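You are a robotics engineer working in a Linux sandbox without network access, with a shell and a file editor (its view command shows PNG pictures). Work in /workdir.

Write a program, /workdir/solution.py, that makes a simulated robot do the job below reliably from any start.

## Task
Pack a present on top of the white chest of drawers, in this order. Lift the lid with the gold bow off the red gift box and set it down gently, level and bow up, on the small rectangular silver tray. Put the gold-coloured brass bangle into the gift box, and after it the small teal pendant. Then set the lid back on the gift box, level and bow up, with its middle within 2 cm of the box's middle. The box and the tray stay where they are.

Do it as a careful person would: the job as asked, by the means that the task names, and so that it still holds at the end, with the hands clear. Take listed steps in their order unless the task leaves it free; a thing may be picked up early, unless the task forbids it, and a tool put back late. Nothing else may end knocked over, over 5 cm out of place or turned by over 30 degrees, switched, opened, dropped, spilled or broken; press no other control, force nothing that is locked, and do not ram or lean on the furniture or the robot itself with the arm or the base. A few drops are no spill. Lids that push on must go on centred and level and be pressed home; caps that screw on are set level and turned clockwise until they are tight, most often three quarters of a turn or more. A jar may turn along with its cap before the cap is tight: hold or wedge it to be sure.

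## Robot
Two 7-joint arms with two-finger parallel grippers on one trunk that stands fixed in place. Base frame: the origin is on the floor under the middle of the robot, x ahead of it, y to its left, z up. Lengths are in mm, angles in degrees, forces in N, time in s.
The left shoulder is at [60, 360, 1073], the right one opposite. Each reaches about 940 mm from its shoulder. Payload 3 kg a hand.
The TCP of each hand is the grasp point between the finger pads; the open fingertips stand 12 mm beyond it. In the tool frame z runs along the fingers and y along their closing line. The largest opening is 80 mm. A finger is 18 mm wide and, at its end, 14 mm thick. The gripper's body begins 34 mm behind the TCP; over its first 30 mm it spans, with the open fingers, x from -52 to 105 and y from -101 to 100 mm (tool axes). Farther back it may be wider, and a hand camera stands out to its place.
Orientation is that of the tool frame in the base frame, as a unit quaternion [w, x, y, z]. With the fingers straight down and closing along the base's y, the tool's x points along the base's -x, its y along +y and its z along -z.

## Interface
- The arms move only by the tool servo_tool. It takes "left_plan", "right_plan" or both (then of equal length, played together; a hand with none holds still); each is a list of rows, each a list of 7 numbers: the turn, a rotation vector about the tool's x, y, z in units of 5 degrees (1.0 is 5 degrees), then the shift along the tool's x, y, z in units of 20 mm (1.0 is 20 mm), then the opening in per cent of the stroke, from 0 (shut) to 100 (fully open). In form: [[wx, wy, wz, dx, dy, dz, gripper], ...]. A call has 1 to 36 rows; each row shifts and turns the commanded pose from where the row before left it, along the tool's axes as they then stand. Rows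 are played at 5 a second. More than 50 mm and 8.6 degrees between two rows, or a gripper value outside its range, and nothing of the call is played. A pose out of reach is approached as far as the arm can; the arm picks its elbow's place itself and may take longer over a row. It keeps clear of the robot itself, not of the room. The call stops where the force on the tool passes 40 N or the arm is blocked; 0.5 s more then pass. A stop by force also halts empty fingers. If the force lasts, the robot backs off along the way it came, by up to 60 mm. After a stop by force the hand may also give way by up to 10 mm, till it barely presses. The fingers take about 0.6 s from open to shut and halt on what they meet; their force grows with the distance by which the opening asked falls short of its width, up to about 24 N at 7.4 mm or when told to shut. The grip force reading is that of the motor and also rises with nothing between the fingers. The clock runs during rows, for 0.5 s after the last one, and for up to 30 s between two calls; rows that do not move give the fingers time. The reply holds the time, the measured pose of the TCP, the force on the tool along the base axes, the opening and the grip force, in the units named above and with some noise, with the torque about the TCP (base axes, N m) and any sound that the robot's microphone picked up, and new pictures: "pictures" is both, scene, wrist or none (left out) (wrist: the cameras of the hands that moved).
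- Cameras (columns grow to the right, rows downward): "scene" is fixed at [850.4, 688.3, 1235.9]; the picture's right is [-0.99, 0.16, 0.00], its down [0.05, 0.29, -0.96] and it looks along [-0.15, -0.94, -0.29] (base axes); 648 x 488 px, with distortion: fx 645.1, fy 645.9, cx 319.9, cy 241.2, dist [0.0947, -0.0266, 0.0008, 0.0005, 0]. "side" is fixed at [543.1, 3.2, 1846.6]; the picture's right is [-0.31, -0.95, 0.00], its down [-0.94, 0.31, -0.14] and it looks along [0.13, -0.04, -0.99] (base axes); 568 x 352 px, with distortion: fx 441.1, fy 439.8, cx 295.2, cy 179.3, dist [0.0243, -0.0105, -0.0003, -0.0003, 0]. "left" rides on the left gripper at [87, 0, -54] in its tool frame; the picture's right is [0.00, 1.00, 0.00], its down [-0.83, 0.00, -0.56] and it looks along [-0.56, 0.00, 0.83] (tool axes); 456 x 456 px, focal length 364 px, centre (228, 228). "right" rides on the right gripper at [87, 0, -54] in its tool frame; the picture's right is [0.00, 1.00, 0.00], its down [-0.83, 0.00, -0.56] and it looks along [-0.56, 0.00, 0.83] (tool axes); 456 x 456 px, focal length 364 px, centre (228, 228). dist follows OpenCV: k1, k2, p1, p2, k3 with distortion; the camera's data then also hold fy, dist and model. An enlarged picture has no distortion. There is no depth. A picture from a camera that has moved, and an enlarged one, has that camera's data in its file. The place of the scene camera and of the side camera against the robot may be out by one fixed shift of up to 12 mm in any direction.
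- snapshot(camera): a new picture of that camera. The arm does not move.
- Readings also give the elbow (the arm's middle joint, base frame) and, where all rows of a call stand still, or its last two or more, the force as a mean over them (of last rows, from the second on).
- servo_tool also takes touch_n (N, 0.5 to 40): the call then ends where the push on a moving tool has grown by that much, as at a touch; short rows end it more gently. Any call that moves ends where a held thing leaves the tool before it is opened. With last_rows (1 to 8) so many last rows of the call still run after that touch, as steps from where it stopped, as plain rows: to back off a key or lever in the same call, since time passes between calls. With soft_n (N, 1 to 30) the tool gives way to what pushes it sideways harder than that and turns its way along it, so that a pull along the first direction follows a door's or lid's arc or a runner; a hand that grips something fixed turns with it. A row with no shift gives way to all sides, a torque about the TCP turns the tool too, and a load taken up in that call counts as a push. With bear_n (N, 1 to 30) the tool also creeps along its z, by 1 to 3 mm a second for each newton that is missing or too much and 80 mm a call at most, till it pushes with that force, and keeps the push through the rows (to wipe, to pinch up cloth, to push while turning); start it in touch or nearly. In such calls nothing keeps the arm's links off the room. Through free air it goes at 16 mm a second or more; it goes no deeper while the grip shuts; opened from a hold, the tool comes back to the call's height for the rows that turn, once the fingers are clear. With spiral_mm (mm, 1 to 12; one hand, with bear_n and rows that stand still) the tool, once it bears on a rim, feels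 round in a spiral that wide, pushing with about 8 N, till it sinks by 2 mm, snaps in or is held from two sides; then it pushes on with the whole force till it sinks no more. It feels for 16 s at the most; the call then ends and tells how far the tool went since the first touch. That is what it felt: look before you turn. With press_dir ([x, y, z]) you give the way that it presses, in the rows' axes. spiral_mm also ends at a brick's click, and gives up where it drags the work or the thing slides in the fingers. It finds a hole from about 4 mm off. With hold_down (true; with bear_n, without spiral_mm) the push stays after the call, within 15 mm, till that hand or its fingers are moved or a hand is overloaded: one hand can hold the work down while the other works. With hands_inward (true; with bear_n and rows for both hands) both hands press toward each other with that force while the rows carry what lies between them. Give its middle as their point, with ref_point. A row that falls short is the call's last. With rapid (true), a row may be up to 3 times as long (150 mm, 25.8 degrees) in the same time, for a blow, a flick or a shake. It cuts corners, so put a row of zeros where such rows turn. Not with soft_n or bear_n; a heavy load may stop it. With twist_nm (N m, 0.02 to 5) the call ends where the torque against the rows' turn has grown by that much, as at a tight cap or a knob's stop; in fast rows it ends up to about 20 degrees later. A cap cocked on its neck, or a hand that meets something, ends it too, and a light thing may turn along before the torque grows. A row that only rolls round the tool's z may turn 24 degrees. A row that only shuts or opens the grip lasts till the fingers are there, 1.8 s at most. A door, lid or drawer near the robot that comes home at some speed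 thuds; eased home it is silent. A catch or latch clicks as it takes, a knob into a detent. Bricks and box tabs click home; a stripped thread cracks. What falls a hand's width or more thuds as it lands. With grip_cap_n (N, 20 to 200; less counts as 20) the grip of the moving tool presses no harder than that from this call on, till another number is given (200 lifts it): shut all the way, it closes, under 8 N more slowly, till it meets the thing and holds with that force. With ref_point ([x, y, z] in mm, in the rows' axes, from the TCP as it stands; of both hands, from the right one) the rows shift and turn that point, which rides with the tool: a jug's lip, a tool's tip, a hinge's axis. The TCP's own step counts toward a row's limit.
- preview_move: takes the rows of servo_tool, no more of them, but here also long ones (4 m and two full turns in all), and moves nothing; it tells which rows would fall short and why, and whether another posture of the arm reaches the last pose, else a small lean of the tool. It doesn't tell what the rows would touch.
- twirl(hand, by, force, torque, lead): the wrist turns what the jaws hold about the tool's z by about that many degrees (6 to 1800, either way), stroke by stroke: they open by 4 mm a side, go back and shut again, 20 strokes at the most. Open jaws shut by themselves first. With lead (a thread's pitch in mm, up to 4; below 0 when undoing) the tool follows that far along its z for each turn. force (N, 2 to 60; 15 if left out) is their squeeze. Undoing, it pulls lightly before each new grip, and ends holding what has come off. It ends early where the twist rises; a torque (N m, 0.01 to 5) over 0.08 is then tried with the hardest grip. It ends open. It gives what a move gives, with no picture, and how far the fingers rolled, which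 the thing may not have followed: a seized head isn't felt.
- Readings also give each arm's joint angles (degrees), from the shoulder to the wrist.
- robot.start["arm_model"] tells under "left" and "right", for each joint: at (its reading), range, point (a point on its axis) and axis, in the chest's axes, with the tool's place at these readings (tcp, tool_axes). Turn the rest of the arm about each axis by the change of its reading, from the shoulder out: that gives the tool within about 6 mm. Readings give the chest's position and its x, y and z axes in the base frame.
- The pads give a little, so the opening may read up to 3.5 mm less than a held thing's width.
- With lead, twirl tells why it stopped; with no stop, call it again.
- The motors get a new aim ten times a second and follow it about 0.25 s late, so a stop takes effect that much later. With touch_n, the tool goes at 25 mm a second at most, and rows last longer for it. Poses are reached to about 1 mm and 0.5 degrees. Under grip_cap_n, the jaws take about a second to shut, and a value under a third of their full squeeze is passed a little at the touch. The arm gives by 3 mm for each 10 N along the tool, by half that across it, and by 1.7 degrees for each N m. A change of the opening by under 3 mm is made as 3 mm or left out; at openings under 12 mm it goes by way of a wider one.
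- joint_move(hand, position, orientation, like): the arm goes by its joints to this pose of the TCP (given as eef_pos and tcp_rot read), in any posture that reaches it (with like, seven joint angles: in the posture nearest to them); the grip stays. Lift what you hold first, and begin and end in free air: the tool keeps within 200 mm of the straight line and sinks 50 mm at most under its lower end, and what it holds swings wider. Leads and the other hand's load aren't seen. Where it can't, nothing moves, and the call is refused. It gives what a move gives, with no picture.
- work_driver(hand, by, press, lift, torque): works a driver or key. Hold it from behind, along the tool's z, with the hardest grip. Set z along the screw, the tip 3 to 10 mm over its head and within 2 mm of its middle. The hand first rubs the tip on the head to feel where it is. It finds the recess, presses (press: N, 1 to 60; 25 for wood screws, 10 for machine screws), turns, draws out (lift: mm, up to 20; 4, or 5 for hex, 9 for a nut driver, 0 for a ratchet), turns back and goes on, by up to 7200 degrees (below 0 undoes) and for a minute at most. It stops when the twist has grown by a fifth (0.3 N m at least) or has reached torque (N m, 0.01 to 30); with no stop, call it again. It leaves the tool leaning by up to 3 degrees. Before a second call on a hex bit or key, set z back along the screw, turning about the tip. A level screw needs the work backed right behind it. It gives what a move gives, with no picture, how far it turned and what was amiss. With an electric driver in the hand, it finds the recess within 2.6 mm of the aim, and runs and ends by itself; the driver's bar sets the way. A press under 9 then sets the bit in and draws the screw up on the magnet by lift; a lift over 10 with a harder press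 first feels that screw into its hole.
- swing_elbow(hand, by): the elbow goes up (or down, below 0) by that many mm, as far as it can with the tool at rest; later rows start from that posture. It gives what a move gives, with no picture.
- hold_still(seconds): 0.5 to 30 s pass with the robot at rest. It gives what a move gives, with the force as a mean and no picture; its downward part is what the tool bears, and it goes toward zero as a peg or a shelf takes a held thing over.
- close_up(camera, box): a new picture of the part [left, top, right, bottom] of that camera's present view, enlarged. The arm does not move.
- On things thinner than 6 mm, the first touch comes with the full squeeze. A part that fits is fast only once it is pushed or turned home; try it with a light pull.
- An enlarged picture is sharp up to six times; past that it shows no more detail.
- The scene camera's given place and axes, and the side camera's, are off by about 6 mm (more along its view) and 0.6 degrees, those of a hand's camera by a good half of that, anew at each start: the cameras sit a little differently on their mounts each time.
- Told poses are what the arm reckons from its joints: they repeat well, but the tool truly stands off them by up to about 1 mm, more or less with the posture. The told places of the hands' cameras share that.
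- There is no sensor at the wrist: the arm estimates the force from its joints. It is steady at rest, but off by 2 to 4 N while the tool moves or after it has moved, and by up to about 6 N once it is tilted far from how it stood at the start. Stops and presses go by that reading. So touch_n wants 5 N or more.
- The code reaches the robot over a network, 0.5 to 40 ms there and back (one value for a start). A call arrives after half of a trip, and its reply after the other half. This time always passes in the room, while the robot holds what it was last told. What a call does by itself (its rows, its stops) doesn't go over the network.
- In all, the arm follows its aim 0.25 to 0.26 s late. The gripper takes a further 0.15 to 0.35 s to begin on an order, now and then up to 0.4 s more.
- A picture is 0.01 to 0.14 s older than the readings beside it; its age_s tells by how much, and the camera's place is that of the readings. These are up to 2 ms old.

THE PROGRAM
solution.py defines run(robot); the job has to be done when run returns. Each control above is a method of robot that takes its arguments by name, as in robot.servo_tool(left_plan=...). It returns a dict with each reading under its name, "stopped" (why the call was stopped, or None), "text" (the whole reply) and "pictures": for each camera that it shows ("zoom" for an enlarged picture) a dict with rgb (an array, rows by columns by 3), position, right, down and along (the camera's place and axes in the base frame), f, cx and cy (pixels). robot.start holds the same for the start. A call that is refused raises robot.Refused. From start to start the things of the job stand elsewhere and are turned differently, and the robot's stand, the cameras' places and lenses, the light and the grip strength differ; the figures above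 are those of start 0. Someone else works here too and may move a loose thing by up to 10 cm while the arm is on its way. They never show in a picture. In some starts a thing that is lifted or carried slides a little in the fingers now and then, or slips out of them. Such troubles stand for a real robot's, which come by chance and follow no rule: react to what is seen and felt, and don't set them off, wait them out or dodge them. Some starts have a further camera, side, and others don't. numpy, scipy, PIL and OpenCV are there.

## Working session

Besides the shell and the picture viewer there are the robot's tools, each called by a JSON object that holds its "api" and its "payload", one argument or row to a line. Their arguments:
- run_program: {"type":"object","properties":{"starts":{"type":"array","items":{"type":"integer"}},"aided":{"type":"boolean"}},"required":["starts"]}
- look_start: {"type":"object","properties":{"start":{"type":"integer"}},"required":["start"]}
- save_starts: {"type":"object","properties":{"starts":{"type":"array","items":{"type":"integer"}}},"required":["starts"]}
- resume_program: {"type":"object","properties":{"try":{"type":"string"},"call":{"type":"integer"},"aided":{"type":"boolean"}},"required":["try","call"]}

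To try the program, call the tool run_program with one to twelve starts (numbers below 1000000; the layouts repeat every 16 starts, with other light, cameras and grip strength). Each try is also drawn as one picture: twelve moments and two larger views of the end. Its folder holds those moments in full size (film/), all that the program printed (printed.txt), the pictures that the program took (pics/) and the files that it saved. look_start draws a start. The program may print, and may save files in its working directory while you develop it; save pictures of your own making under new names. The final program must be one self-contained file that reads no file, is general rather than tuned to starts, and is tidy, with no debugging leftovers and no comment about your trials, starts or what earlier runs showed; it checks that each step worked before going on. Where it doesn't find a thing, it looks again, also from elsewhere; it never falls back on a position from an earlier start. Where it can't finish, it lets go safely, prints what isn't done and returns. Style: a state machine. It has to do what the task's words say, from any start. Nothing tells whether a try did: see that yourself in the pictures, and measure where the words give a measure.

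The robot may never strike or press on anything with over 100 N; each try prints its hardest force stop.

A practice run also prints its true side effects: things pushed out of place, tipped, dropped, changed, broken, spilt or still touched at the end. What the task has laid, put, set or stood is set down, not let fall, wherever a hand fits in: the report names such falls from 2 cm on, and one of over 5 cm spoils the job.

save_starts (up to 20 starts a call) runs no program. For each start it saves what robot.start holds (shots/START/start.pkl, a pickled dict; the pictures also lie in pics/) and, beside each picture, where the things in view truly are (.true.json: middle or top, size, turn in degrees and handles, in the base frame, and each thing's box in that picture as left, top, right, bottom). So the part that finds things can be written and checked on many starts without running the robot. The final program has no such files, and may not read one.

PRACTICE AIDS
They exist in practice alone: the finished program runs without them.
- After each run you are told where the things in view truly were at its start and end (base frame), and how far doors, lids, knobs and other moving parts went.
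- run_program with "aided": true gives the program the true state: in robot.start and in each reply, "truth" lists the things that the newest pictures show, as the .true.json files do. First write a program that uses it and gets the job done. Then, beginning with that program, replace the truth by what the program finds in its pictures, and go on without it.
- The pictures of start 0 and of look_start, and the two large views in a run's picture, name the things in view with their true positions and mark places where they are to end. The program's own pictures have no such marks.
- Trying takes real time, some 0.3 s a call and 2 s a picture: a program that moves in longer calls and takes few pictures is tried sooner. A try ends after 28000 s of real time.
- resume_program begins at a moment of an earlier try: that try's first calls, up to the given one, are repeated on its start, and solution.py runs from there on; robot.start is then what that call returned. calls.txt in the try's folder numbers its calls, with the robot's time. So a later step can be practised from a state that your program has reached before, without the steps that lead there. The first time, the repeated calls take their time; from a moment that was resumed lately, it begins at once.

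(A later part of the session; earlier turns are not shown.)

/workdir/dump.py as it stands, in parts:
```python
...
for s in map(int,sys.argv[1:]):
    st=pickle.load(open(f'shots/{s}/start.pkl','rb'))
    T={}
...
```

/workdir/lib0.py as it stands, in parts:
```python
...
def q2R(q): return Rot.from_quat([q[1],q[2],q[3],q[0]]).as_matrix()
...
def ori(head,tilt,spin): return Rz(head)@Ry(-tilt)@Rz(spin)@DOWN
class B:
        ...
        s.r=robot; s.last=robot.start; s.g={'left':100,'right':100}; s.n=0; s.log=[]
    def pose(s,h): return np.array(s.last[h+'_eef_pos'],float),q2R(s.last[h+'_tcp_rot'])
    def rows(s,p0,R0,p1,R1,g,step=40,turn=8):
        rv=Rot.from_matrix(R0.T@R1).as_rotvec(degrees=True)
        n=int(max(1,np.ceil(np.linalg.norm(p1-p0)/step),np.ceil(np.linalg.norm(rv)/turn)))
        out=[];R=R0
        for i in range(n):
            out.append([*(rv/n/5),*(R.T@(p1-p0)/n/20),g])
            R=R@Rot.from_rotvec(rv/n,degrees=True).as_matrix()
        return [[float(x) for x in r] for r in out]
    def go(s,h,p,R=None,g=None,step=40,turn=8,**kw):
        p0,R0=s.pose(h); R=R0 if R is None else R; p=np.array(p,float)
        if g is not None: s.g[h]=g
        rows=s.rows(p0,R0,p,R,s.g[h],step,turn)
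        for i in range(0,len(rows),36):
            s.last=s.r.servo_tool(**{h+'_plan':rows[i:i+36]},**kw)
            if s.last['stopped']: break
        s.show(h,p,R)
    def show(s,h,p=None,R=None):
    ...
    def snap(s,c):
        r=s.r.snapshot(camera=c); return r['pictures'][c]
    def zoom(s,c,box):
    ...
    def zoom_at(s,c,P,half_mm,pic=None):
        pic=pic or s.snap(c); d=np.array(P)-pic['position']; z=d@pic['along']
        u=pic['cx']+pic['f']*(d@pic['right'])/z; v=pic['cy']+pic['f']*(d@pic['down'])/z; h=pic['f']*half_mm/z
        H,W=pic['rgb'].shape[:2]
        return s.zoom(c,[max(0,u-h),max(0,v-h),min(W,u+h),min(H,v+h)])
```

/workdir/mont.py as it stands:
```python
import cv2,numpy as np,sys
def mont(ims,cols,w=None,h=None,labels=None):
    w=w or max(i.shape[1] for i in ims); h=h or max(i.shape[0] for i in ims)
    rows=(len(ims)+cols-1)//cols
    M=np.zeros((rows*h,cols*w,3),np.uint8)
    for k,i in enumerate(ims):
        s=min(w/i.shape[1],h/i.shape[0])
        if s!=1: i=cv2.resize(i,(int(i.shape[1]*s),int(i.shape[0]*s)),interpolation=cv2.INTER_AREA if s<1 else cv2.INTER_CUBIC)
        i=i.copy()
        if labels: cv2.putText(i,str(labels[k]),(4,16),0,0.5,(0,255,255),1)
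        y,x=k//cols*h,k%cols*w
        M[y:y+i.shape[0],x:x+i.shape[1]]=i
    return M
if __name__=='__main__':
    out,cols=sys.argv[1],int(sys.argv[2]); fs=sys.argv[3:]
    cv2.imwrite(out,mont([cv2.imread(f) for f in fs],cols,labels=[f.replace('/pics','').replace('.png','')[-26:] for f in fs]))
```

View /workdir/v/a.png

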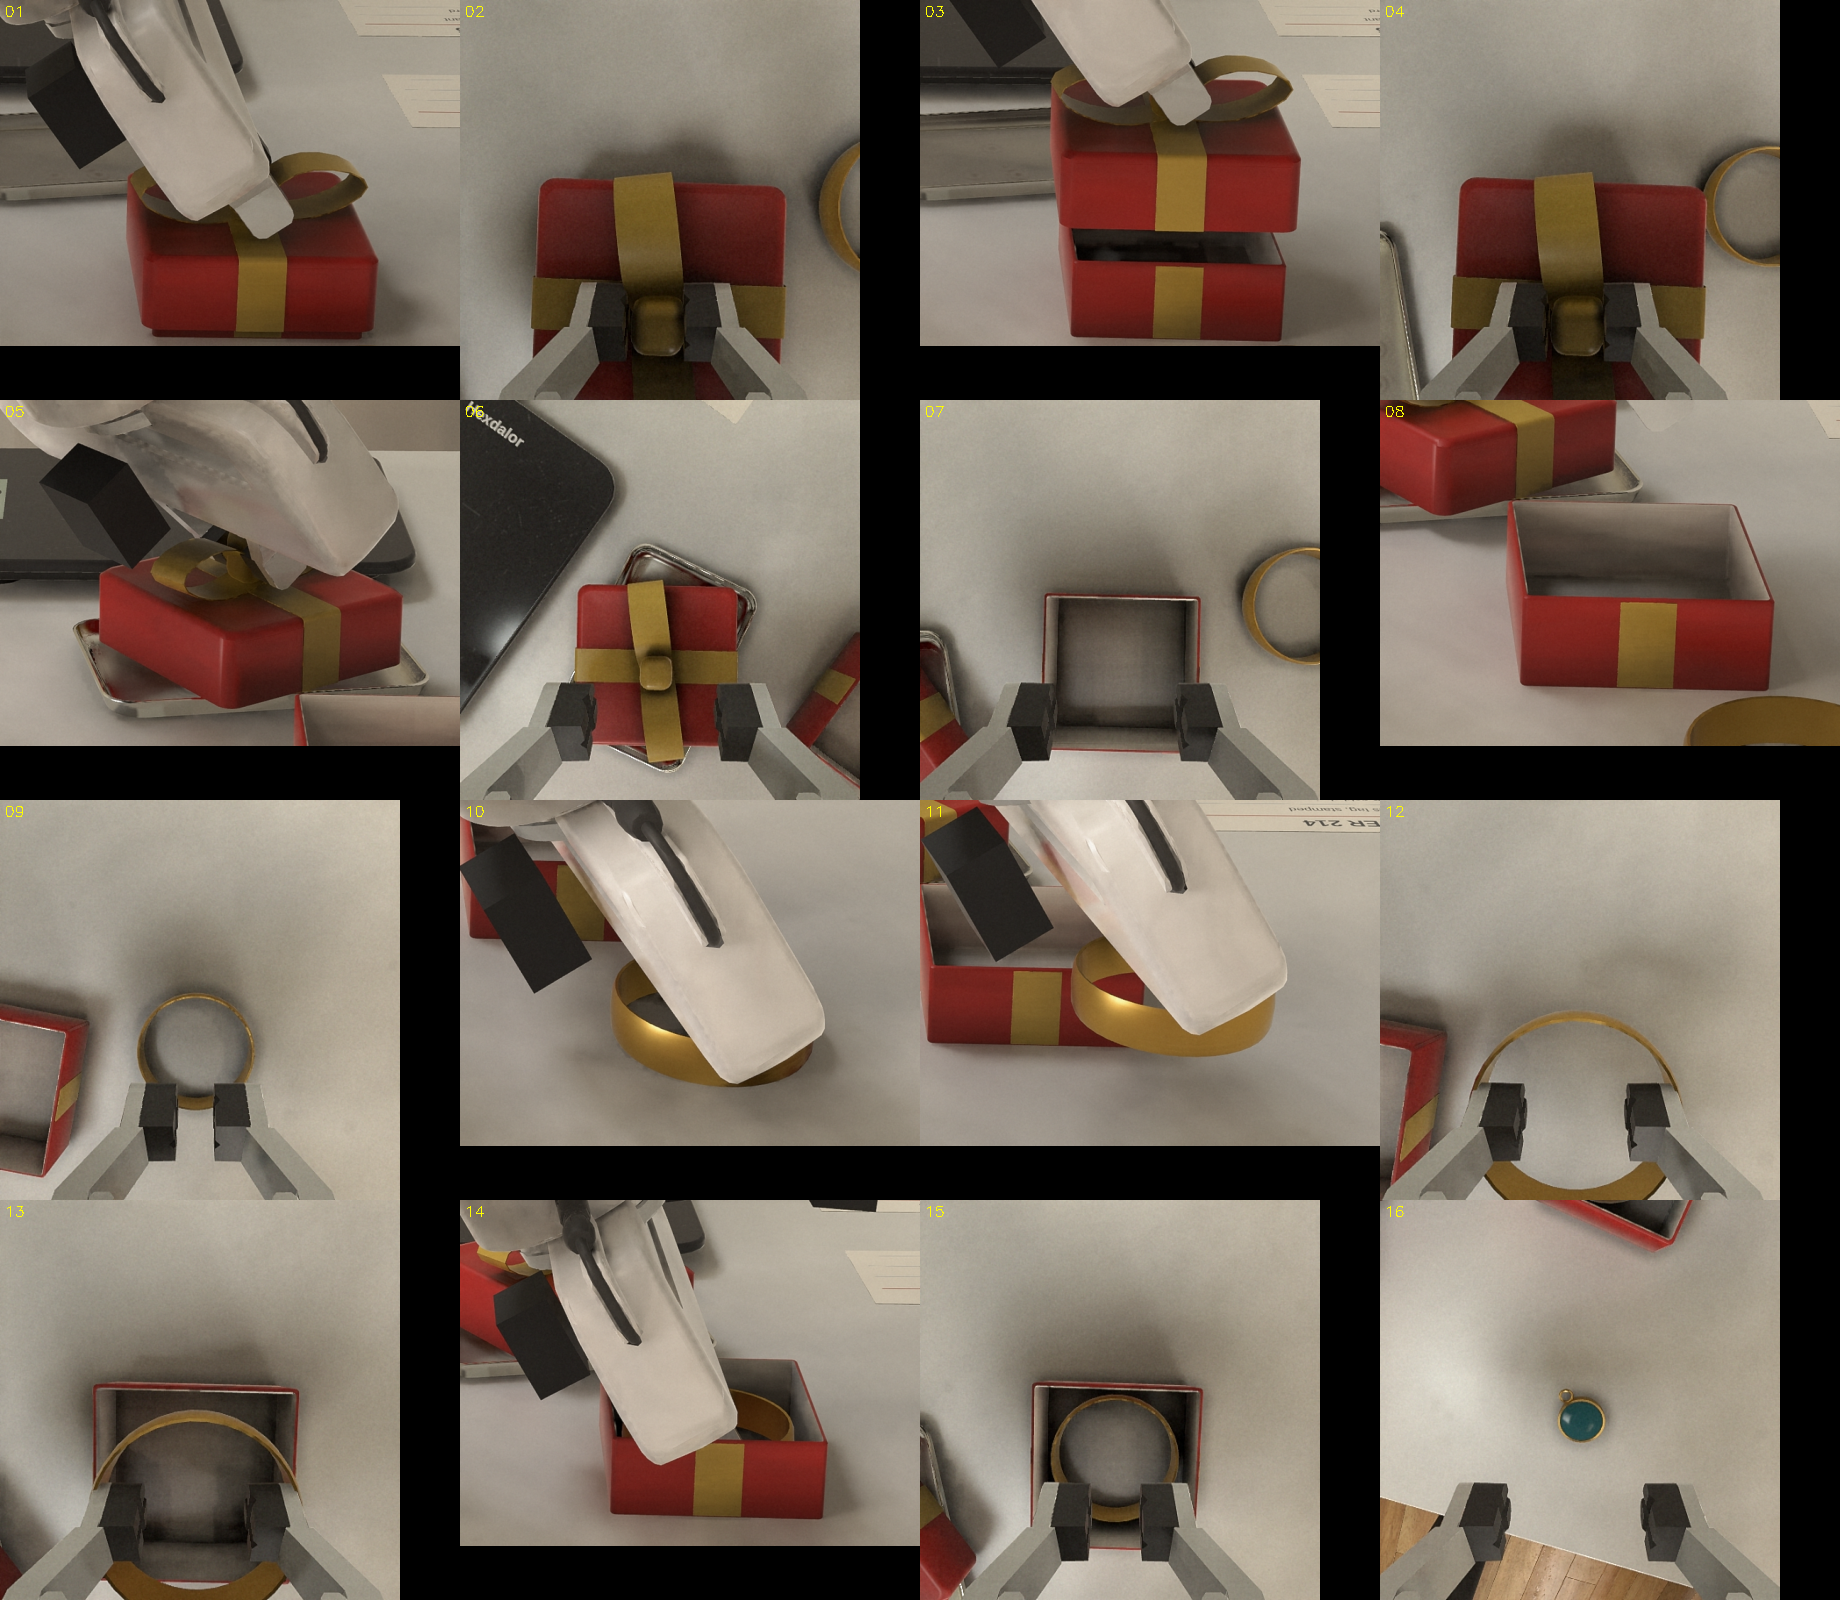

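```bash
cd /workdir; cat > t1.py <<'E'
import pickle,numpy as np,cv2
from lib0 import *
from mont import mont
for s in range(16):
    st=pickle.load(open(f'shots/{s}/start.pkl','rb'))
    o=[]
    for h in ['left','right']:
        p=st['pictures'][h]; R=q2R(st[h+'_tcp_rot']); 
        o+=[(R.T@(p['position']-st[h+'_eef_pos'])).round(1),(R.T@p['along']).round(3),p['f'],p['rgb'].shape[:2],p['cx'],'dist' in p]
    print(s,*o,st['pictures']['scene']['rgb'].shape)
def proj(pic,P):
    d=P-pic['position']; z=d@pic['along']; x=d@pic['right']/z; y=d@pic['down']/z
    if 'dist' in pic:
        k1,k2,p1,p2,k3=pic['dist']; r=x*x+y*y; g=1+k1*r+k2*r*r
        x,y=x*g+2*p1*x*y+p2*(r+2*x*x),y*g+p1*(r+2*y*y)+2*p2*x*y
    return np.stack([pic['cx']+pic['f']*x,pic['cy']+pic.get('fy',pic['f'])*y],-1)
ims=[]
for s,c in [(1,'left'),(1,'right'),(3,'left'),(3,'right'),(8,'left'),(8,'right')]:
    st=pickle.load(open(f'shots/{s}/start.pkl','rb')); pic=st['pictures'][c]
    y0=600 if c=='left' else 0
    X,Y=np.meshgrid(np.arange(1100,500,-1.),np.arange(y0,y0-600,-1.),indexing='ij')
    uv=proj(pic,np.stack([X,Y,860+0*X],-1)).astype('f4')
    im=cv2.remap(pic['rgb'][...,::-1].copy(),uv[...,0],uv[...,1],1)
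    for x in range(550,1100,50): cv2.line(im,(0,1100-x),(300,1100-x),(0,200,0),1); cv2.putText(im,str(x),(0,1100-x),0,.4,(0,0,255))
    for y in range(y0,y0-600,-50): cv2.line(im,(y0-y,590),(y0-y,500),(0,200,0),1); cv2.putText(im,str(y),(y0-y,595),0,.35,(0,0,255))
    ims.append(im)
cv2.imwrite('v/a.png',mont(ims[:4],2))
E
python3 t1.py
```

```text
0 [ 86.4   0.2 -53.1] [-0.561 -0.002  0.828] 364.4 (456, 456) 228.0 False [ 86.1   0.3 -52.1] [-0.562 -0.001  0.827] 364.4 (456, 456) 228.0 False (488, 648, 3)
1 [ 86.4  -0.1 -52.7] [-0.562  0.001  0.827] 364.4 (456, 456) 228.0 False [ 86.7   0.6 -52.3] [-0.562  0.     0.827] 364.4 (456, 456) 228.0 False (488, 648, 3)
2 [ 86.6   0.2 -52.6] [-0.562 -0.001  0.827] 364.4 (456, 456) 228.0 False [ 87.3  -0.3 -51.8] [-0.562  0.001  0.827] 364.4 (456, 456) 228.0 False (488, 648, 3)
3 [ 86.7  -0.1 -53.1] [-0.563 -0.     0.827] 364.4 (456, 456) 228.0 False [ 87.1  -0.5 -52.6] [-0.562  0.     0.827] 364.4 (456, 456) 228.0 False (488, 648, 3)
4 [ 86.4  -0.  -52.8] [-0.562  0.001  0.827] 364.4 (456, 456) 228.0 False [ 86.9   0.9 -52. ] [-0.562  0.     0.827] 364.4 (456, 456) 228.0 False (488, 648, 3)
5 [ 86.4   0.1 -52.9] [-0.563 -0.001  0.826] 364.4 (456, 456) 228.0 False [ 87.    0.5 -52.5] [-0.563 -0.     0.826] 364.4 (456, 456) 228.0 False (488, 648, 3)
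6 [ 86.8   0.1 -53.1] [-0.562 -0.001  0.827] 364.4 (456, 456) 228.0 False [ 86.    0.1 -52.5] [-0.563 -0.001  0.826] 364.4 (456, 456) 228.0 False (488, 648, 3)
7 [ 86.5   0.4 -52.4] [-0.561 -0.001  0.828] 364.4 (456, 456) 228.0 False [ 87.4   1.  -52.1] [-0.562 -0.001  0.827] 364.4 (456, 456) 228.0 False (488, 648, 3)
8 [ 86.5   0.  -52.4] [-0.561  0.001  0.828] 364.4 (456, 456) 228.0 False [ 86.3  -0.8 -52.3] [-0.56  -0.     0.829] 364.4 (456, 456) 228.0 False (488, 648, 3)
9 [ 86.7  -0.1 -52.9] [-0.562  0.001  0.827] 364.4 (456, 456) 228.0 False [ 86.    0.9 -51.9] [-0.563  0.     0.826] 364.4 (456, 456) 228.0 False (488, 648, 3)
10 [ 86.3   0.1 -53. ] [-0.563  0.     0.827] 364.4 (456, 456) 228.0 False [ 87.1   0.2 -52.6] [-0.562  0.     0.827] 364.4 (456, 456) 228.0 False (488, 648, 3)
11 [ 86.6  -0.2 -52.7] [-0.562  0.001  0.827] 364.4 (456, 456) 228.0 False [ 85.8   0.4 -52.2] [-0.563 -0.     0.827] 364.4 (456, 456) 228.0 False (488, 648, 3)
12 [ 86.6   0.1 -53. ] [-0.562  0.001  0.827] 364.4 (456, 456) 228.0 False [ 86.5  -0.9 -52.6] [-0.561  0.001  0.828] 364.4 (456, 456) 228.0 False (488, 648, 3)
13 [ 86.4   0.1 -53.1] [-0.562 -0.002  0.827] 364.4 (456, 456) 228.0 False [ 85.9  -0.2 -52.3] [-0.562 -0.003  0.827] 364.4 (456, 456) 228.0 False (488, 648, 3)
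14 [ 86.4  -0.1 -52.6] [-0.561  0.001  0.828] 364.4 (456, 456) 228.0 False [ 86.1   0.  -52.1] [-0.561  0.     0.828] 364.4 (456, 456) 228.0 False (488, 648, 3)
15 [ 86.8  -0.1 -52.9] [-0.563 -0.     0.827] 364.4 (456, 456) 228.0 False [ 87.4   0.5 -52.6] [-0.562 -0.001  0.827] 364.4 (456, 456) 228.0 False (488, 648, 3)
```

View /workdir/v/a.png

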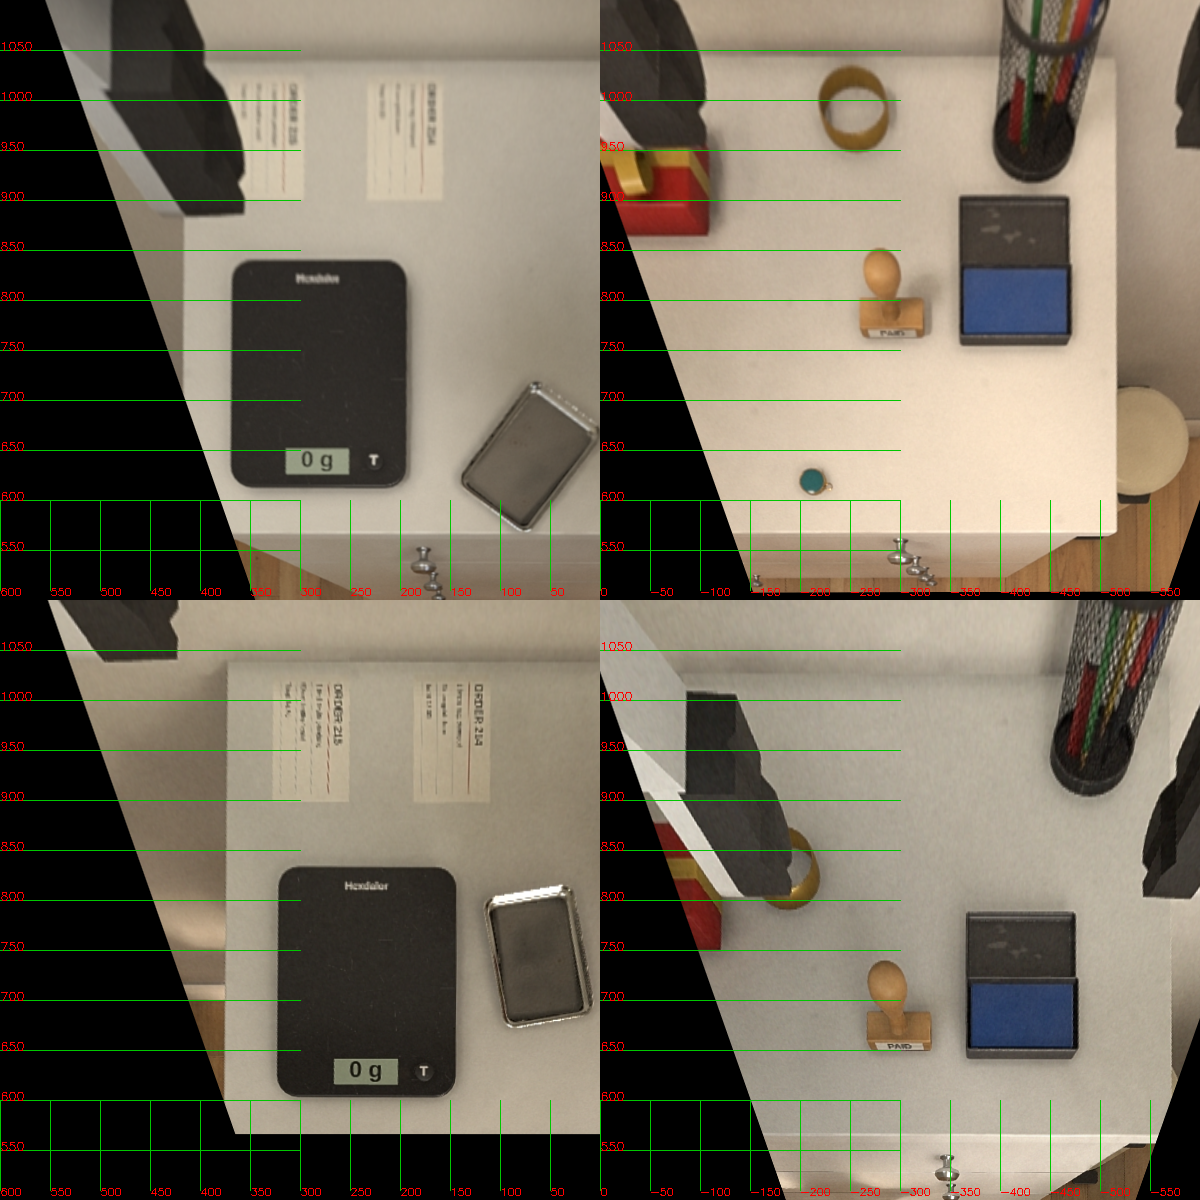

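```bash
cd /workdir; python3 - <<'E'
import cv2,numpy as np
from mont import mont
ims=[]
for f in ['shots/2/pics/000_left.png','shots/3/pics/000_left.png','shots/0/pics/000_right.png']:
    im=cv2.imread(f)[300:456]
    im=(255*(im/255.)**0.7).astype('u1')
    ims.append(cv2.resize(np.hstack([im[:,:130],im[:,-130:]]),None,fx=3,fy=3,interpolation=cv2.INTER_CUBIC))
im=cv2.imread('runs/004_start3/09.png')[300:456,98:358]; im=(255*(im/255.)**0.7).astype('u1')
ims.append(cv2.resize(im,None,fx=3,fy=3,interpolation=cv2.INTER_CUBIC))
cv2.imwrite('v/a.png',mont(ims,2))
E
```

```text
(no output)
```

View /workdir/v/a.png

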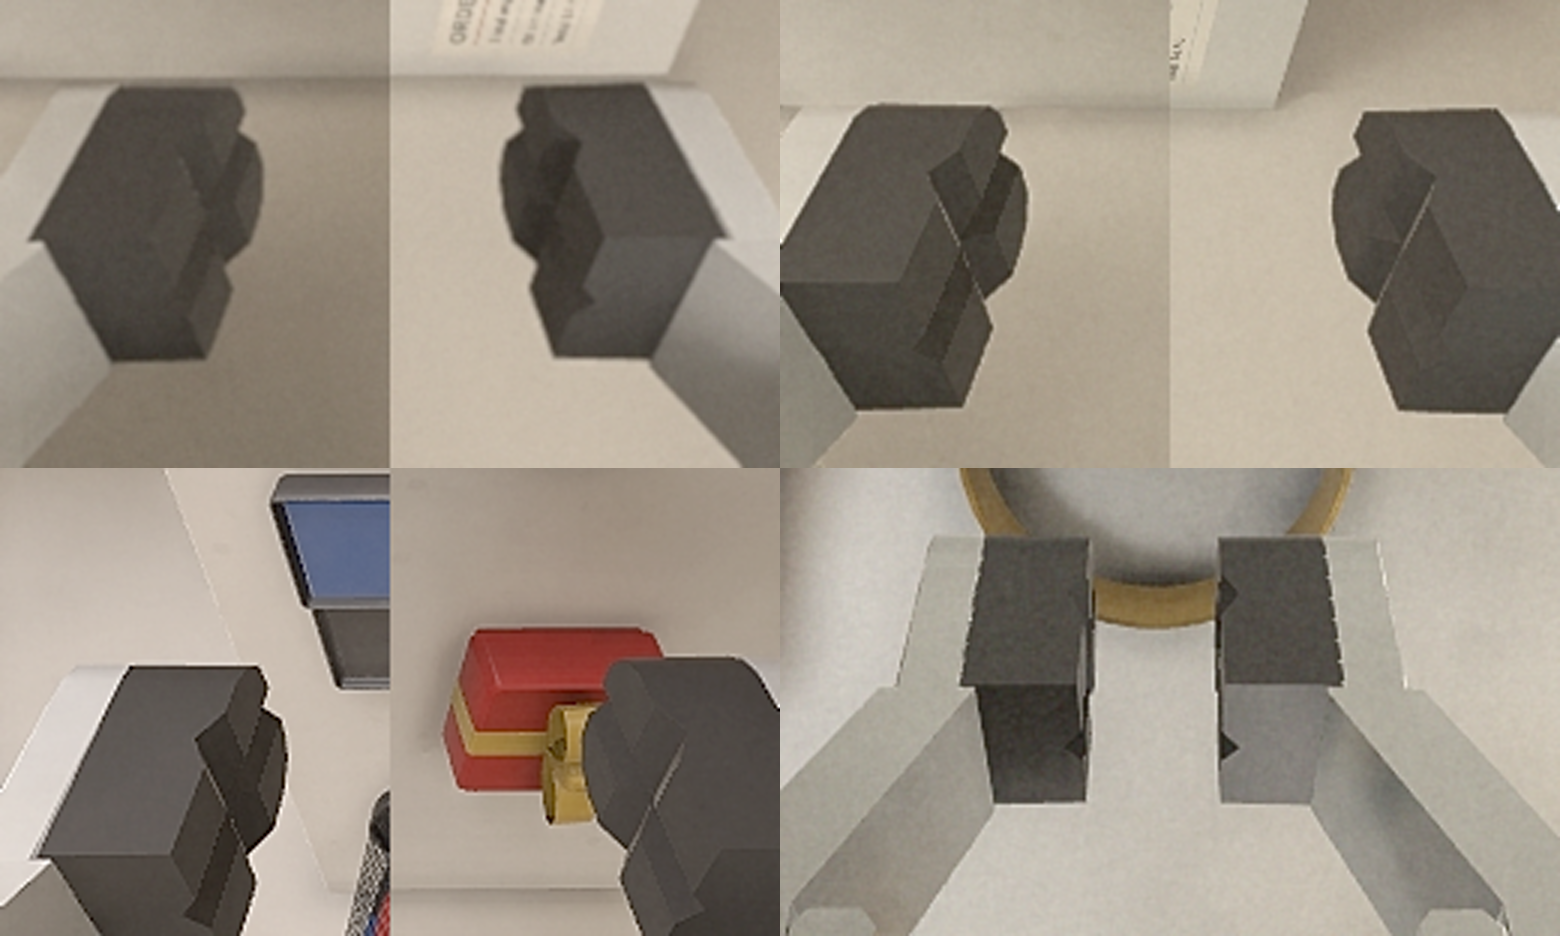

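```bash
mkdir -p /workdir/src && cd /workdir; cat > src/a_head.py <<'E'
"""Pack a present: lid onto the tray, bangle and pendant into the gift box, lid back on.

Lengths are in mm and angles in degrees, in the base frame unless noted. The hands work with
their cameras on the far side, leaning forward: that reaches under the wall cabinet and lets
the cameras look straight down.
"""
from collections import namedtuple
from itertools import product

import cv2
import numpy as np
from scipy import ndimage
from scipy.spatial import cKDTree
from scipy.spatial.transform import Rotation

HANDS = ("left", "right")
SIDE = {"left": 1.0, "right": -1.0}
UP = np.array([0.0, 0.0, 1.0])

# The furniture.
TOP = 860.0
TOP_DEPTH = 470.0
WALL_BEHIND_FRONT = 478.0
CABINET_BEHIND_FRONT = 312.0
CABINET_UNDERSIDE = TOP + 245.0

# The things. Each has its origin in the middle of its underside.
LID_HALF, LID_HEIGHT, LID_ROUND = 44.5, 29.0, 4.0
KNOT_TOP, LOOP_TURN = 52.0, 7.0
LID_SEAT = 6.0
BOX_HALF, BOX_INSIDE, BOX_HEIGHT, BOX_FLOOR = 40.5, 39.0, 32.0, 4.0
TRAY_HALF, TRAY_HEIGHT = (65.0, 45.0), 9.0
RING_OUTSIDE, RING_INSIDE, RING_HEIGHT = 34.0, 31.5, 16.0
DISC_RADIUS, DISC_HEIGHT, EYE_REACH = 13.0, 5.5, 21.0

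# The gripper, in its own frame.
STROKE = 80.0
FINGER_HALF, FINGER_TIP, FINGER_THICK = 9.0, 12.0, 14.0
PAD_THICK, PAD_BACK = 8.7, -6.0


# ---------------------------------------------------------------- poses

def turn(vector):
    """The rotation matrix of a rotation vector."""
    return cv2.Rodrigues(np.radians(np.asarray(vector, float)))[0]


def turn_of(matrix):
    """The rotation vector of a rotation matrix."""
    return Rotation.from_matrix(matrix).as_rotvec(degrees=True)


def wrap(angle, period=360.0):
    return (angle + period / 2) % period - period / 2


def toward(heading):
    return np.array([np.cos(np.radians(heading)), np.sin(np.radians(heading)), 0.0])


def heading_of(vector):
    return float(np.degrees(np.arctan2(vector[1], vector[0])))


def apart(a, b):
    """The level distance between two points."""
    return float(np.hypot(a[0] - b[0], a[1] - b[1]))


class Pose:
    """A place p and axes R (as columns)."""

    def __init__(self, p, R=np.eye(3)):
        self.p, self.R = np.asarray(p, float), R

    def __matmul__(self, other):
        return Pose(self(other.p), self.R @ other.R)

    def __call__(self, points):
        return np.asarray(points) @ self.R.T + self.p

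    def inverse(self):
        return Pose(-self.R.T @ self.p, self.R.T)

    def moved(self, shift):
        return Pose(self.p + shift, self.R)

    def at_height(self, z):
        return Pose([self.p[0], self.p[1], z], self.R)

    def steps_to(self, goal, shift, angle):
        """Evenly spaced poses on the straight way to goal, the last being goal."""
        way, twist = goal.p - self.p, turn_of(self.R.T @ goal.R)
        n = int(np.ceil(max(np.linalg.norm(way) / shift, np.linalg.norm(twist) / angle, 1)))
        return [Pose(self.p + way * k / n, self.R @ turn(twist * k / n)) for k in range(1, n + 1)]

    @property
    def yaw(self):
        return heading_of(self.R[:, 1]) - 90.0

    @property
    def tilt(self):
        return float(np.degrees(np.arccos(np.clip(self.R[2, 2], -1, 1))))

    def __repr__(self):
        return "[%.1f, %.1f, %.1f] yaw %.1f tilt %.1f" % (*self.p, wrap(self.yaw), self.tilt)


def level(x, y, z, yaw=0.0):
    return Pose([x, y, z], turn(UP * yaw))


def leaning(heading, lean):
    """Tool axes with the fingers leaning toward heading and the camera on the far side."""
    return turn(UP * heading) @ turn([0, -lean, 0]) @ np.diag([1.0, -1.0, -1.0])


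def corners(xs, ys, zs):
    return np.array(list(product(xs, ys, zs)), float)


def circle(radius, z, n=48):
    a = np.linspace(0, 2 * np.pi, n, endpoint=False)
    return np.stack([radius * np.cos(a), radius * np.sin(a), np.full(n, z)], 1)
E
cat > src/c_arm.py <<'E'


# ---------------------------------------------------------------- the arms' shape and reach

def beads(a, b, radius, spacing):
    """Spheres (x, y, z, radius) along a line."""
    a, b = np.array([*a, radius], float), np.array([*b, radius], float)
    return np.linspace(a, b, int(np.linalg.norm(a - b) / spacing) + 2)


def hand_spheres():
    """The gripper's body, the block and the camera beside it, and the flange."""
    parts = [beads((x, -92, z), (x, 92, z), 10, 9)
             for x, z in ((-10, -44), (10, -44), (-16, -62), (16, -62), (-20, -82), (20, -82))]
    parts += [beads((x, -25, z), (x, 25, z), 3, 6) for x in (-49, -35) for z in (-47, -64, -81)]
    parts += [beads((0, -70, -100), (0, 70, -100), 33, 20), beads((0, 0, -120), (0, 0, -160), 46, 20),
              beads((0, -62, -128), (0, 62, -128), 38, 20), beads((30, 0, -94), (85, 0, -72), 8, 9),
              beads((92, -5, -66), (92, 5, -66), 20, 10)]
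    return np.vstack(parts)


def finger_spheres(opening):
    profile = [(2, 10), (12, 10), (12, -5), (24, -23), (24, -34)]
    one = np.vstack([beads((x, a[0], a[1]), (x, b[0], b[1]), 2, 4)
                     for a, b in zip(profile, profile[1:]) for x in (-7.5, 7.5)])
    one[:, 1] += opening / 2
    return np.vstack([one, one * [1, -1, 1, 1]])


HAND_SPHERES = hand_spheres()


class Arm:
    """One arm's kinematics, from the model that the robot gives of itself."""

    def __init__(self, hand, start):
        model = start["arm_model"][hand]
        chest = Pose(start["chest position"], np.array(start["chest axes"], float).T)
        self.hand = hand
        self.zero = np.array(model["at"], float)
        self.low, self.high = np.array(model["range"], float).T
        self.points = chest(np.array(model["point"], float))
        self.axes = np.array(model["axis"], float) @ chest.R.T
        self.axes /= np.linalg.norm(self.axes, axis=1, keepdims=True)
        self.tool = chest @ Pose(model["tcp"], Rotation.from_matrix(
            np.array(model["tool_axes"], float).T).as_matrix())
        self.shoulder = self.points[0]
        self.forearm, self.wrist = self._link_spheres()

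    def _link_spheres(self):
        """Forearm and wrist at the model's own joint angles. The forearm bows to the inner side."""
        centre, back = self.points[5], -self.tool.R[:, 2]
        along = self.axes[4] * np.sign(self.axes[4] @ (centre - self.points[3]))
        inner = np.cross(along, back)
        inner *= SIDE[self.hand] / np.linalg.norm(inner)
        forearm = np.vstack([
            beads(centre + 45 * inner, centre + 62 * inner, 52, 20),
            beads(centre + 90 * inner - 30 * along, centre + 85 * inner - 130 * along, 36, 25),
            beads(centre + 55 * inner - 170 * along, centre + 25 * inner - 205 * along, 45, 25),
            beads(centre - 230 * along, centre - 330 * along, 58, 35)])
        top = self.points[6] + back * ((centre - self.points[6]) @ back)
        wrist = np.vstack([beads(centre - 15 * inner, centre + 20 * inner, 50, 20),
                           beads(centre - 12 * inner, top - 12 * inner, 48, 25),
                           beads(top - 40 * back, top + 50 * back, 48, 25)])
        return forearm, wrist

    def links(self, q):
        """How each link has moved from where the model has it."""
        moves, move = [], Pose(np.zeros(3))
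        for point, axis, angle in zip(self.points, self.axes, q - self.zero):
            R = turn(axis * angle)
            move = move @ Pose(point - R @ point, R)
            moves.append(move)
        return moves

    def solve(self, q, goal, rounds=12):
        """The joint angles nearest to q that put the tool at goal, or None."""
        q = np.array(q, float)
        for _ in range(rounds):
            moves = self.links(q)
            tool = moves[-1] @ self.tool
            twist = cv2.Rodrigues(goal.R @ tool.R.T)[0].ravel()
            error = np.concatenate([goal.p - tool.p, 300 * twist])
            if np.linalg.norm(error) < 0.5:
                return q if self.slack(q) > 0 else None
            axes = np.array([m.R @ a for m, a in zip(moves, self.axes)])
            points = np.array([m(p) for m, p in zip(moves, self.points)])
            J = np.vstack([np.cross(axes, tool.p - points).T, 300 * axes.T])
            step = np.degrees(J.T @ np.linalg.solve(J @ J.T + 20 * np.eye(6), error))
            q += step * min(1.0, 25 / np.abs(step).max())
        return None

    def slack(self, q):
        """How far the nearest joint is from its end, the stretched elbow counting as one."""
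        return min(np.min(q - self.low) - 8, np.min(self.high - q) - 8, q[3] - 36)

    def posture(self, goal):
        """Joint angles for goal with the elbow up, or None."""
        bearing = -SIDE[self.hand] * heading_of(goal.p - self.shoulder)
        return self.solve([bearing, 40, 0, 85, 0, 30, -175], goal, 25)

    def spheres(self, q):
        moves = self.links(q)
        return np.vstack([placed(moves[4], self.forearm), placed(moves[5], self.wrist)])


def placed(pose, spheres):
    return np.column_stack([pose(spheres[:, :3]), spheres[:, 3]])
E
cat > t2.py <<'E'
exec(open('src/a_head.py').read()+open('src/c_arm.py').read())
import pickle,re,time,json
from lib0 import q2R,ori
from mont import mont
print(np.abs(ori(20,30,180)-leaning(20,30)).max())
st=pickle.load(open('shots/3/start.pkl','rb'))
arm=Arm('right',st)
L=[l for l in open('runs/004_start3/printed.txt') if l.startswith('right t')]
qe=None;last=None
for l in L[:32]:
    p=np.array(re.search(r'at \[(.*?)\]',l)[1].split(),float); q=np.array(eval(re.search(r' q (\[.*?\])',l)[1]))
    t=arm.links(q)[-1]@arm.tool
    if last is not None:
        for s in last.steps_to(t,25,8): qe=arm.solve(qe,s)
        print((t.p-p).round(1),q,(qe-q).round(0), (arm.posture(t)-q).round(0) if arm.posture(t) is not None else None)
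    else: qe=q
    last=t
t0=time.time(); [arm.posture(t) for i in range(20)]; print((time.time()-t0)/20)
for n in ['02','04','06','09','16','20']:
    z,(p,R)=pickle.load(open(f'runs/004_start3/{n}.pkl','rb')); print((R.T@(z['position']-p)).round(1),(R.T@z['along']).round(4),(R.T@z['right']).round(4))
q=np.array([17.7, 35.4, 4.6, 91.6, -36.5, 24.3, -129.9]); t=arm.links(q)[-1]@arm.tool
S=np.vstack([arm.spheres(q),placed(t,HAND_SPHERES),placed(t,finger_spheres(40))]); print(len(S))
ims=[]
for n in ['020_zoom','023_side']:
    c=json.load(open(f'runs/003_start3/pics/{n}.json')); im=cv2.imread(f'runs/003_start3/pics/{n}.png'); k=1.4
    im=cv2.resize(im,None,fx=k,fy=k)
    d=S[:,:3]-c['position']; z=d@c['along']; m=np.zeros(im.shape[:2],'u1')
    for u,v,r in zip(c['cx']+c['f']*(d@c['right'])/z,c['cy']+c['f']*(d@c['down'])/z,c['f']*S[:,3]/z): cv2.circle(m,(int(k*u),int(k*v)),int(k*r),1,-1)
    cv2.drawContours(im,cv2.findContours(m,cv2.RETR_LIST,1)[0],-1,(0,255,0),1); ims.append(im)
cv2.imwrite('v/a.png',mont(ims,2))
E
python3 t2.py
```

```text
1.6653345369377348e-16
[-0.2  0.2 -0.4] [  10.6    3.9    5.4  115.1   -3.7   51.4 -161.8] [ 0. -0. -0.  0. -0. -0.  0.] [ 10.  -0. -10.   0.   1.  -0.  -1.]
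[ 0.6 -0.8 -0.5] [  23.5   36.8   -2.6   89.5  -28.9   23.8 -134.4] [ 1.  0. -1.  0.  1. -0. -1.] [ 14.   1. -16.   1.  19.  -3. -12.]
[-0.5  0.5 -0.1] [  25.2   40.5   -5.2   90.2  -28.5   18.6 -133.4] [-1. -0.  1.  0. -1.  0.  0.] [ 12.   1. -13.   1.  20.  -2. -13.]
[-0.4 -0.1 -0.8] [  25.8   43.1   -6.3   89.8  -29.5   16.5 -131.6] [-0. -0.  0. -0. -1.  0.  0.] [ 12.   2. -13.   1.  22.  -2. -14.]
[-0.3  0.2 -0.1] [  26.1   43.1   -6.6   89.7  -29.6   16.7 -131. ] [-0. -0.  0. -0. -1.  0.  0.] [ 12.   2. -13.   1.  22.  -2. -14.]
[ 0.3 -0.2  0.1] [  24.8   38.7   -4.6   90.6  -29.1   20.1 -133.6] [-0. -0.  0.  0. -0. -0.  0.] [ 13.   1. -14.   1.  20.  -2. -13.]
[ 0.4 -0.2  0.3] [  13.9   43.9   20.3   87.   -27.4   17.2 -166.5] [ 1. -0. -1.  0.  1. -0. -1.] [ 14.  -2. -16.   1.  27.  -2. -18.]
[-0.2  0.5  0.7] [  14.7   46.6   19.2   86.4  -28.5   15.7 -165.8] [ 1. -0. -1.  0.  2. -0. -1.] [ 14.  -2. -15.   1.  28.  -2. -19.]
[ 0.3 -0.7  0.3] [  16.    47.1   17.3   86.8  -27.    14.  -166.9] [-0.  0.  0. -0. -1.  0.  0.] [ 12.  -2. -13.   1.  27.  -2. -18.]
[ 0.3 -0.7  0.3] [  16.    47.1   17.3   86.8  -27.    14.  -166.9] [-0.  0.  0. -0. -1.  0.  0.] [ 12.  -2. -13.   1.  27.  -2. -18.]
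[ 0.2 -0.9 -0.6] [  13.1   41.6   21.5   87.2  -25.3   20.  -168.8] [ 0. -0. -0.  0.  0. -0. -0.] [ 15.  -2. -17.   1.  25.  -2. -16.]
[ 0.1 -0.2  0. ] [  24.4   38.3   -4.    90.4  -29.    20.6 -133.3] [-0. -0.  1. -0. -1.  0.  0.] [ 13.   1. -15.   1.  20.  -3. -13.]
[0.3 1.1 0.2] [   2.3   39.5   12.4   88.9  -20.3   23.3 -163.5] [ 0. -0. -0.  0.  0. -0. -0.] [ 12.  -1. -14.   1.  18.  -1. -11.]
[ 0.2  0.1 -0.3] [   3.8   45.3   10.1   88.1  -22.8   18.1 -161.1] [ 1. -0. -1.  0.  1. -0. -1.] [ 11.  -1. -12.   1.  20.  -2. -13.]
[-0.1  0.4  0.6] [   3.8   47.5    9.8   87.9  -23.3   16.  -160.5] [ 1. -0. -1.  0.  1. -0. -1.] [ 11.  -1. -11.   1.  22.  -2. -14.]
[0.1 0.5 0.8] [   3.8   47.5    9.8   87.9  -23.3   15.9 -160.5] [ 1. -0. -1.  0.  1. -0. -1.] [ 10.  -1. -11.   1.  22.  -2. -14.]
[-0.3  0.5 -0.1] [   3.6   42.7   10.7   88.6  -20.7   20.6 -162.7] [-0.  0.  0. -0. -0.  0.  0.] [ 11.  -1. -12.   1.  19.  -1. -12.]
[0.2 0.6 0.5] [ 2.130e+01  4.210e+01  1.000e-01  8.730e+01 -2.630e+01  2.460e+01
 -1.373e+02] [ 0. -0. -1.  0.  1. -0. -0.] [ 13.   1. -15.   1.  20.  -2. -12.]
[ 0.  -0.8 -0.5] [  21.8   46.4   -0.9   86.2  -27.7   21.6 -135.2] [ 1. -0. -1.  0.  1. -0. -1.] [ 12.   1. -14.   1.  22.  -2. -13.]
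[-0.6  1.   0.2] [  22.2   46.3   -1.3   86.5  -28.1   20.9 -134.7] [ 1. -0. -1.  0.  1. -0. -1.] [ 12.   1. -14.   1.  22.  -2. -14.]
[-0.  -0.7 -0.6] [  19.9   40.     2.    87.1  -26.3   27.1 -138.2] [ 1. -0. -1.  0.  2. -0. -1.] [ 14.   1. -16.   1.  20.  -2. -12.]
[ 0.2 -0.2  0.6] [   3.3   22.1   20.   113.6  -14.4   31.1 -167.6] [ 2. -0. -2.  0.  2. -0. -1.] [ 19.  -1. -20.   0.  13.  -1.  -9.]
[0.2 1.  0.5] [   7.1   28.2   15.6  113.7  -17.5   25.1 -165. ] [ 1. -0. -1.  0.  1. -0. -1.] [ 16.  -1. -16.   0.  16.  -1. -11.]
[ 0.  -0.7 -0.1] [   7.6   30.    14.8  113.6  -18.6   23.5 -164.1] [ 1. -0. -1.  0.  1. -0. -1.] [ 16.  -1. -15.   1.  17.  -1. -12.]
[-0.3  0.8  0. ] [   7.4   29.8   15.   114.1  -18.6   22.5 -164.1] [ 1. -0. -1.  0.  1. -0. -1.] [ 16.  -1. -15.   1.  18.  -1. -12.]
[-0.4  0.8 -0.1] [   7.4   29.8   15.   114.1  -18.6   22.5 -164.1] [ 1. -0. -1.  0.  1. -0. -1.] [ 16.  -1. -15.   1.  18.  -1. -12.]
[-0.5  0.7  0.5] [   5.1   24.4   18.   113.9  -15.9   28.7 -166.3] [ 1. -0. -1.  0.  1. -0. -1.] [ 18.  -1. -18.   0.  15.  -1. -10.]
[ 0.1 -0.9  0.2] [  20.3   42.1    1.4   87.3  -27.7   24.6 -136.4] [ 2. -0. -2.  0.  2. -0. -1.] [ 14.   1. -16.   1.  21.  -3. -13.]
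[ 0.3 -0.3  0.5] [ 2.080e+01  4.670e+01  1.000e-01  8.620e+01 -2.920e+01  2.110e+01
 -1.343e+02] [ 2. -0. -2.  0.  3. -1. -2.] [ 13.   1. -15.   1.  24.  -3. -15.]
[ 0.3 -0.6 -0.1] [  20.7   46.7    0.2   86.2  -29.2   21.2 -134.4] [ 2. -0. -2.  0.  3. -1. -2.] [ 13.   1. -15.   1.  24.  -3. -15.]
[ 0.3 -0.6  0.2] [  19.2   40.     2.9   87.1  -27.9   27.4 -137.3] [ 2. -0. -3.  0.  3. -1. -2.] [ 15.   1. -18.   1.  21.  -3. -12.]
0.0005745768547058105
[ 85.3   0.6 -52.8] [-5.622e-01 -1.000e-04  8.270e-01] [1.2e-03 1.0e+00 9.0e-04]
[ 86.    0.1 -52.6] [-0.5617  0.001   0.8274] [ 1.6e-03  1.0e+00 -1.0e-04]
[ 85.4   0.4 -53. ] [-0.5616  0.001   0.8273] [ 7.e-04  1.e+00 -7.e-04]
[ 85.9   0.6 -52.7] [-5.627e-01 -1.000e-04  8.267e-01] [-1.e-04  1.e+00  0.e+00]
[ 85.7   0.7 -52.5] [-5.620e-01 -6.000e-04  8.271e-01] [-4.e-04  1.e+00  4.e-04]
[ 85.8   0.6 -53.1] [-5.629e-01 -4.000e-04  8.265e-01] [8.e-04 1.e+00 1.e-03]
332
```

View /workdir/v/a.png

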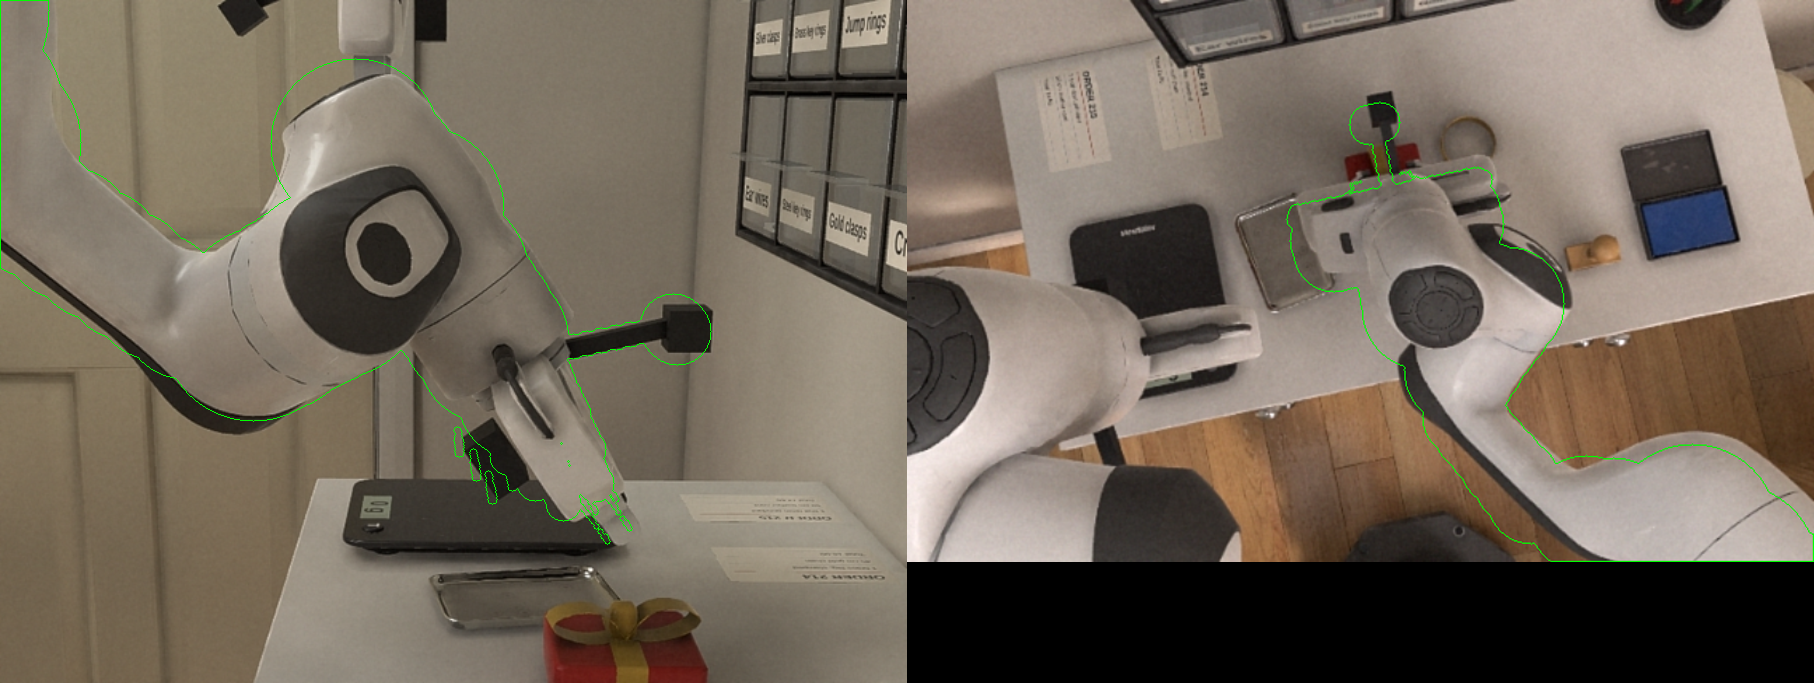

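```bash
cd /workdir; cat > probe4.py <<'E'
def run(robot):
    b=B(robot); out=[robot.start]
    def both(goals,g):
        P={h:b.pose(h) for h in goals}
        n=1
        for h,(p,R) in goals.items():
            n=max(n,len(b.rows(*P[h],np.array(p,float),R,g)))
        plan={}
        for h,(p,R) in goals.items():
            p=np.array(p,float)
            rv=np.linalg.norm(Rot.from_matrix(P[h][1].T@R).as_rotvec(degrees=True))
            plan[h+'_plan']=b.rows(*P[h],p,R,g,1e9,(rv+1e-9)/(n-0.01)) if rv>1 else b.rows(*P[h],p,R,g,np.linalg.norm(p-P[h][0])/(n-0.01),1e9)
        b.last=robot.servo_tool(**plan); b.g={'left':g,'right':g}
        if b.last['stopped']: print(b.last['stopped'])
    def snap(h):
        r=robot.snapshot(camera=h); out.append(r)
    both({'left':([600,260,1160],ori(0,0,-90)),'right':([600,-260,1160],ori(0,0,90))},40)
    both({'left':([620,260,1160],ori(0,10,180)),'right':([620,-260,1160],ori(0,10,180))},40)
    both({'left':([640,330,1150],ori(0,45,180)),'right':([640,-80,1150],ori(0,45,180))},40)
    snap('left');snap('right')
    both({'left':([640,80,1150],ori(0,45,180)),'right':([640,-350,1150],ori(0,45,180))},40)
    snap('left');snap('right')
    both({'left':([560,450,1130],ori(0,35,180)),'right':([640,-150,1050],ori(0,35,180))},40)
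    T={t['name']:t for r in out for t in r['truth']}
    c=np.array(T['box lid']['centre'])
    b.go('right',[700,c[1],975],ori(0,35,180))
    b.go('right',[c[0]-30,c[1],965],ori(0,35,180))
    snap('right')
    pickle.dump(out,open('data.pkl','wb'))
E
sed -e 's/^        s.show(h,p,R)$/        pass/' lib0.py | cat - probe4.py > solution.py
```

```text
(no output)
```

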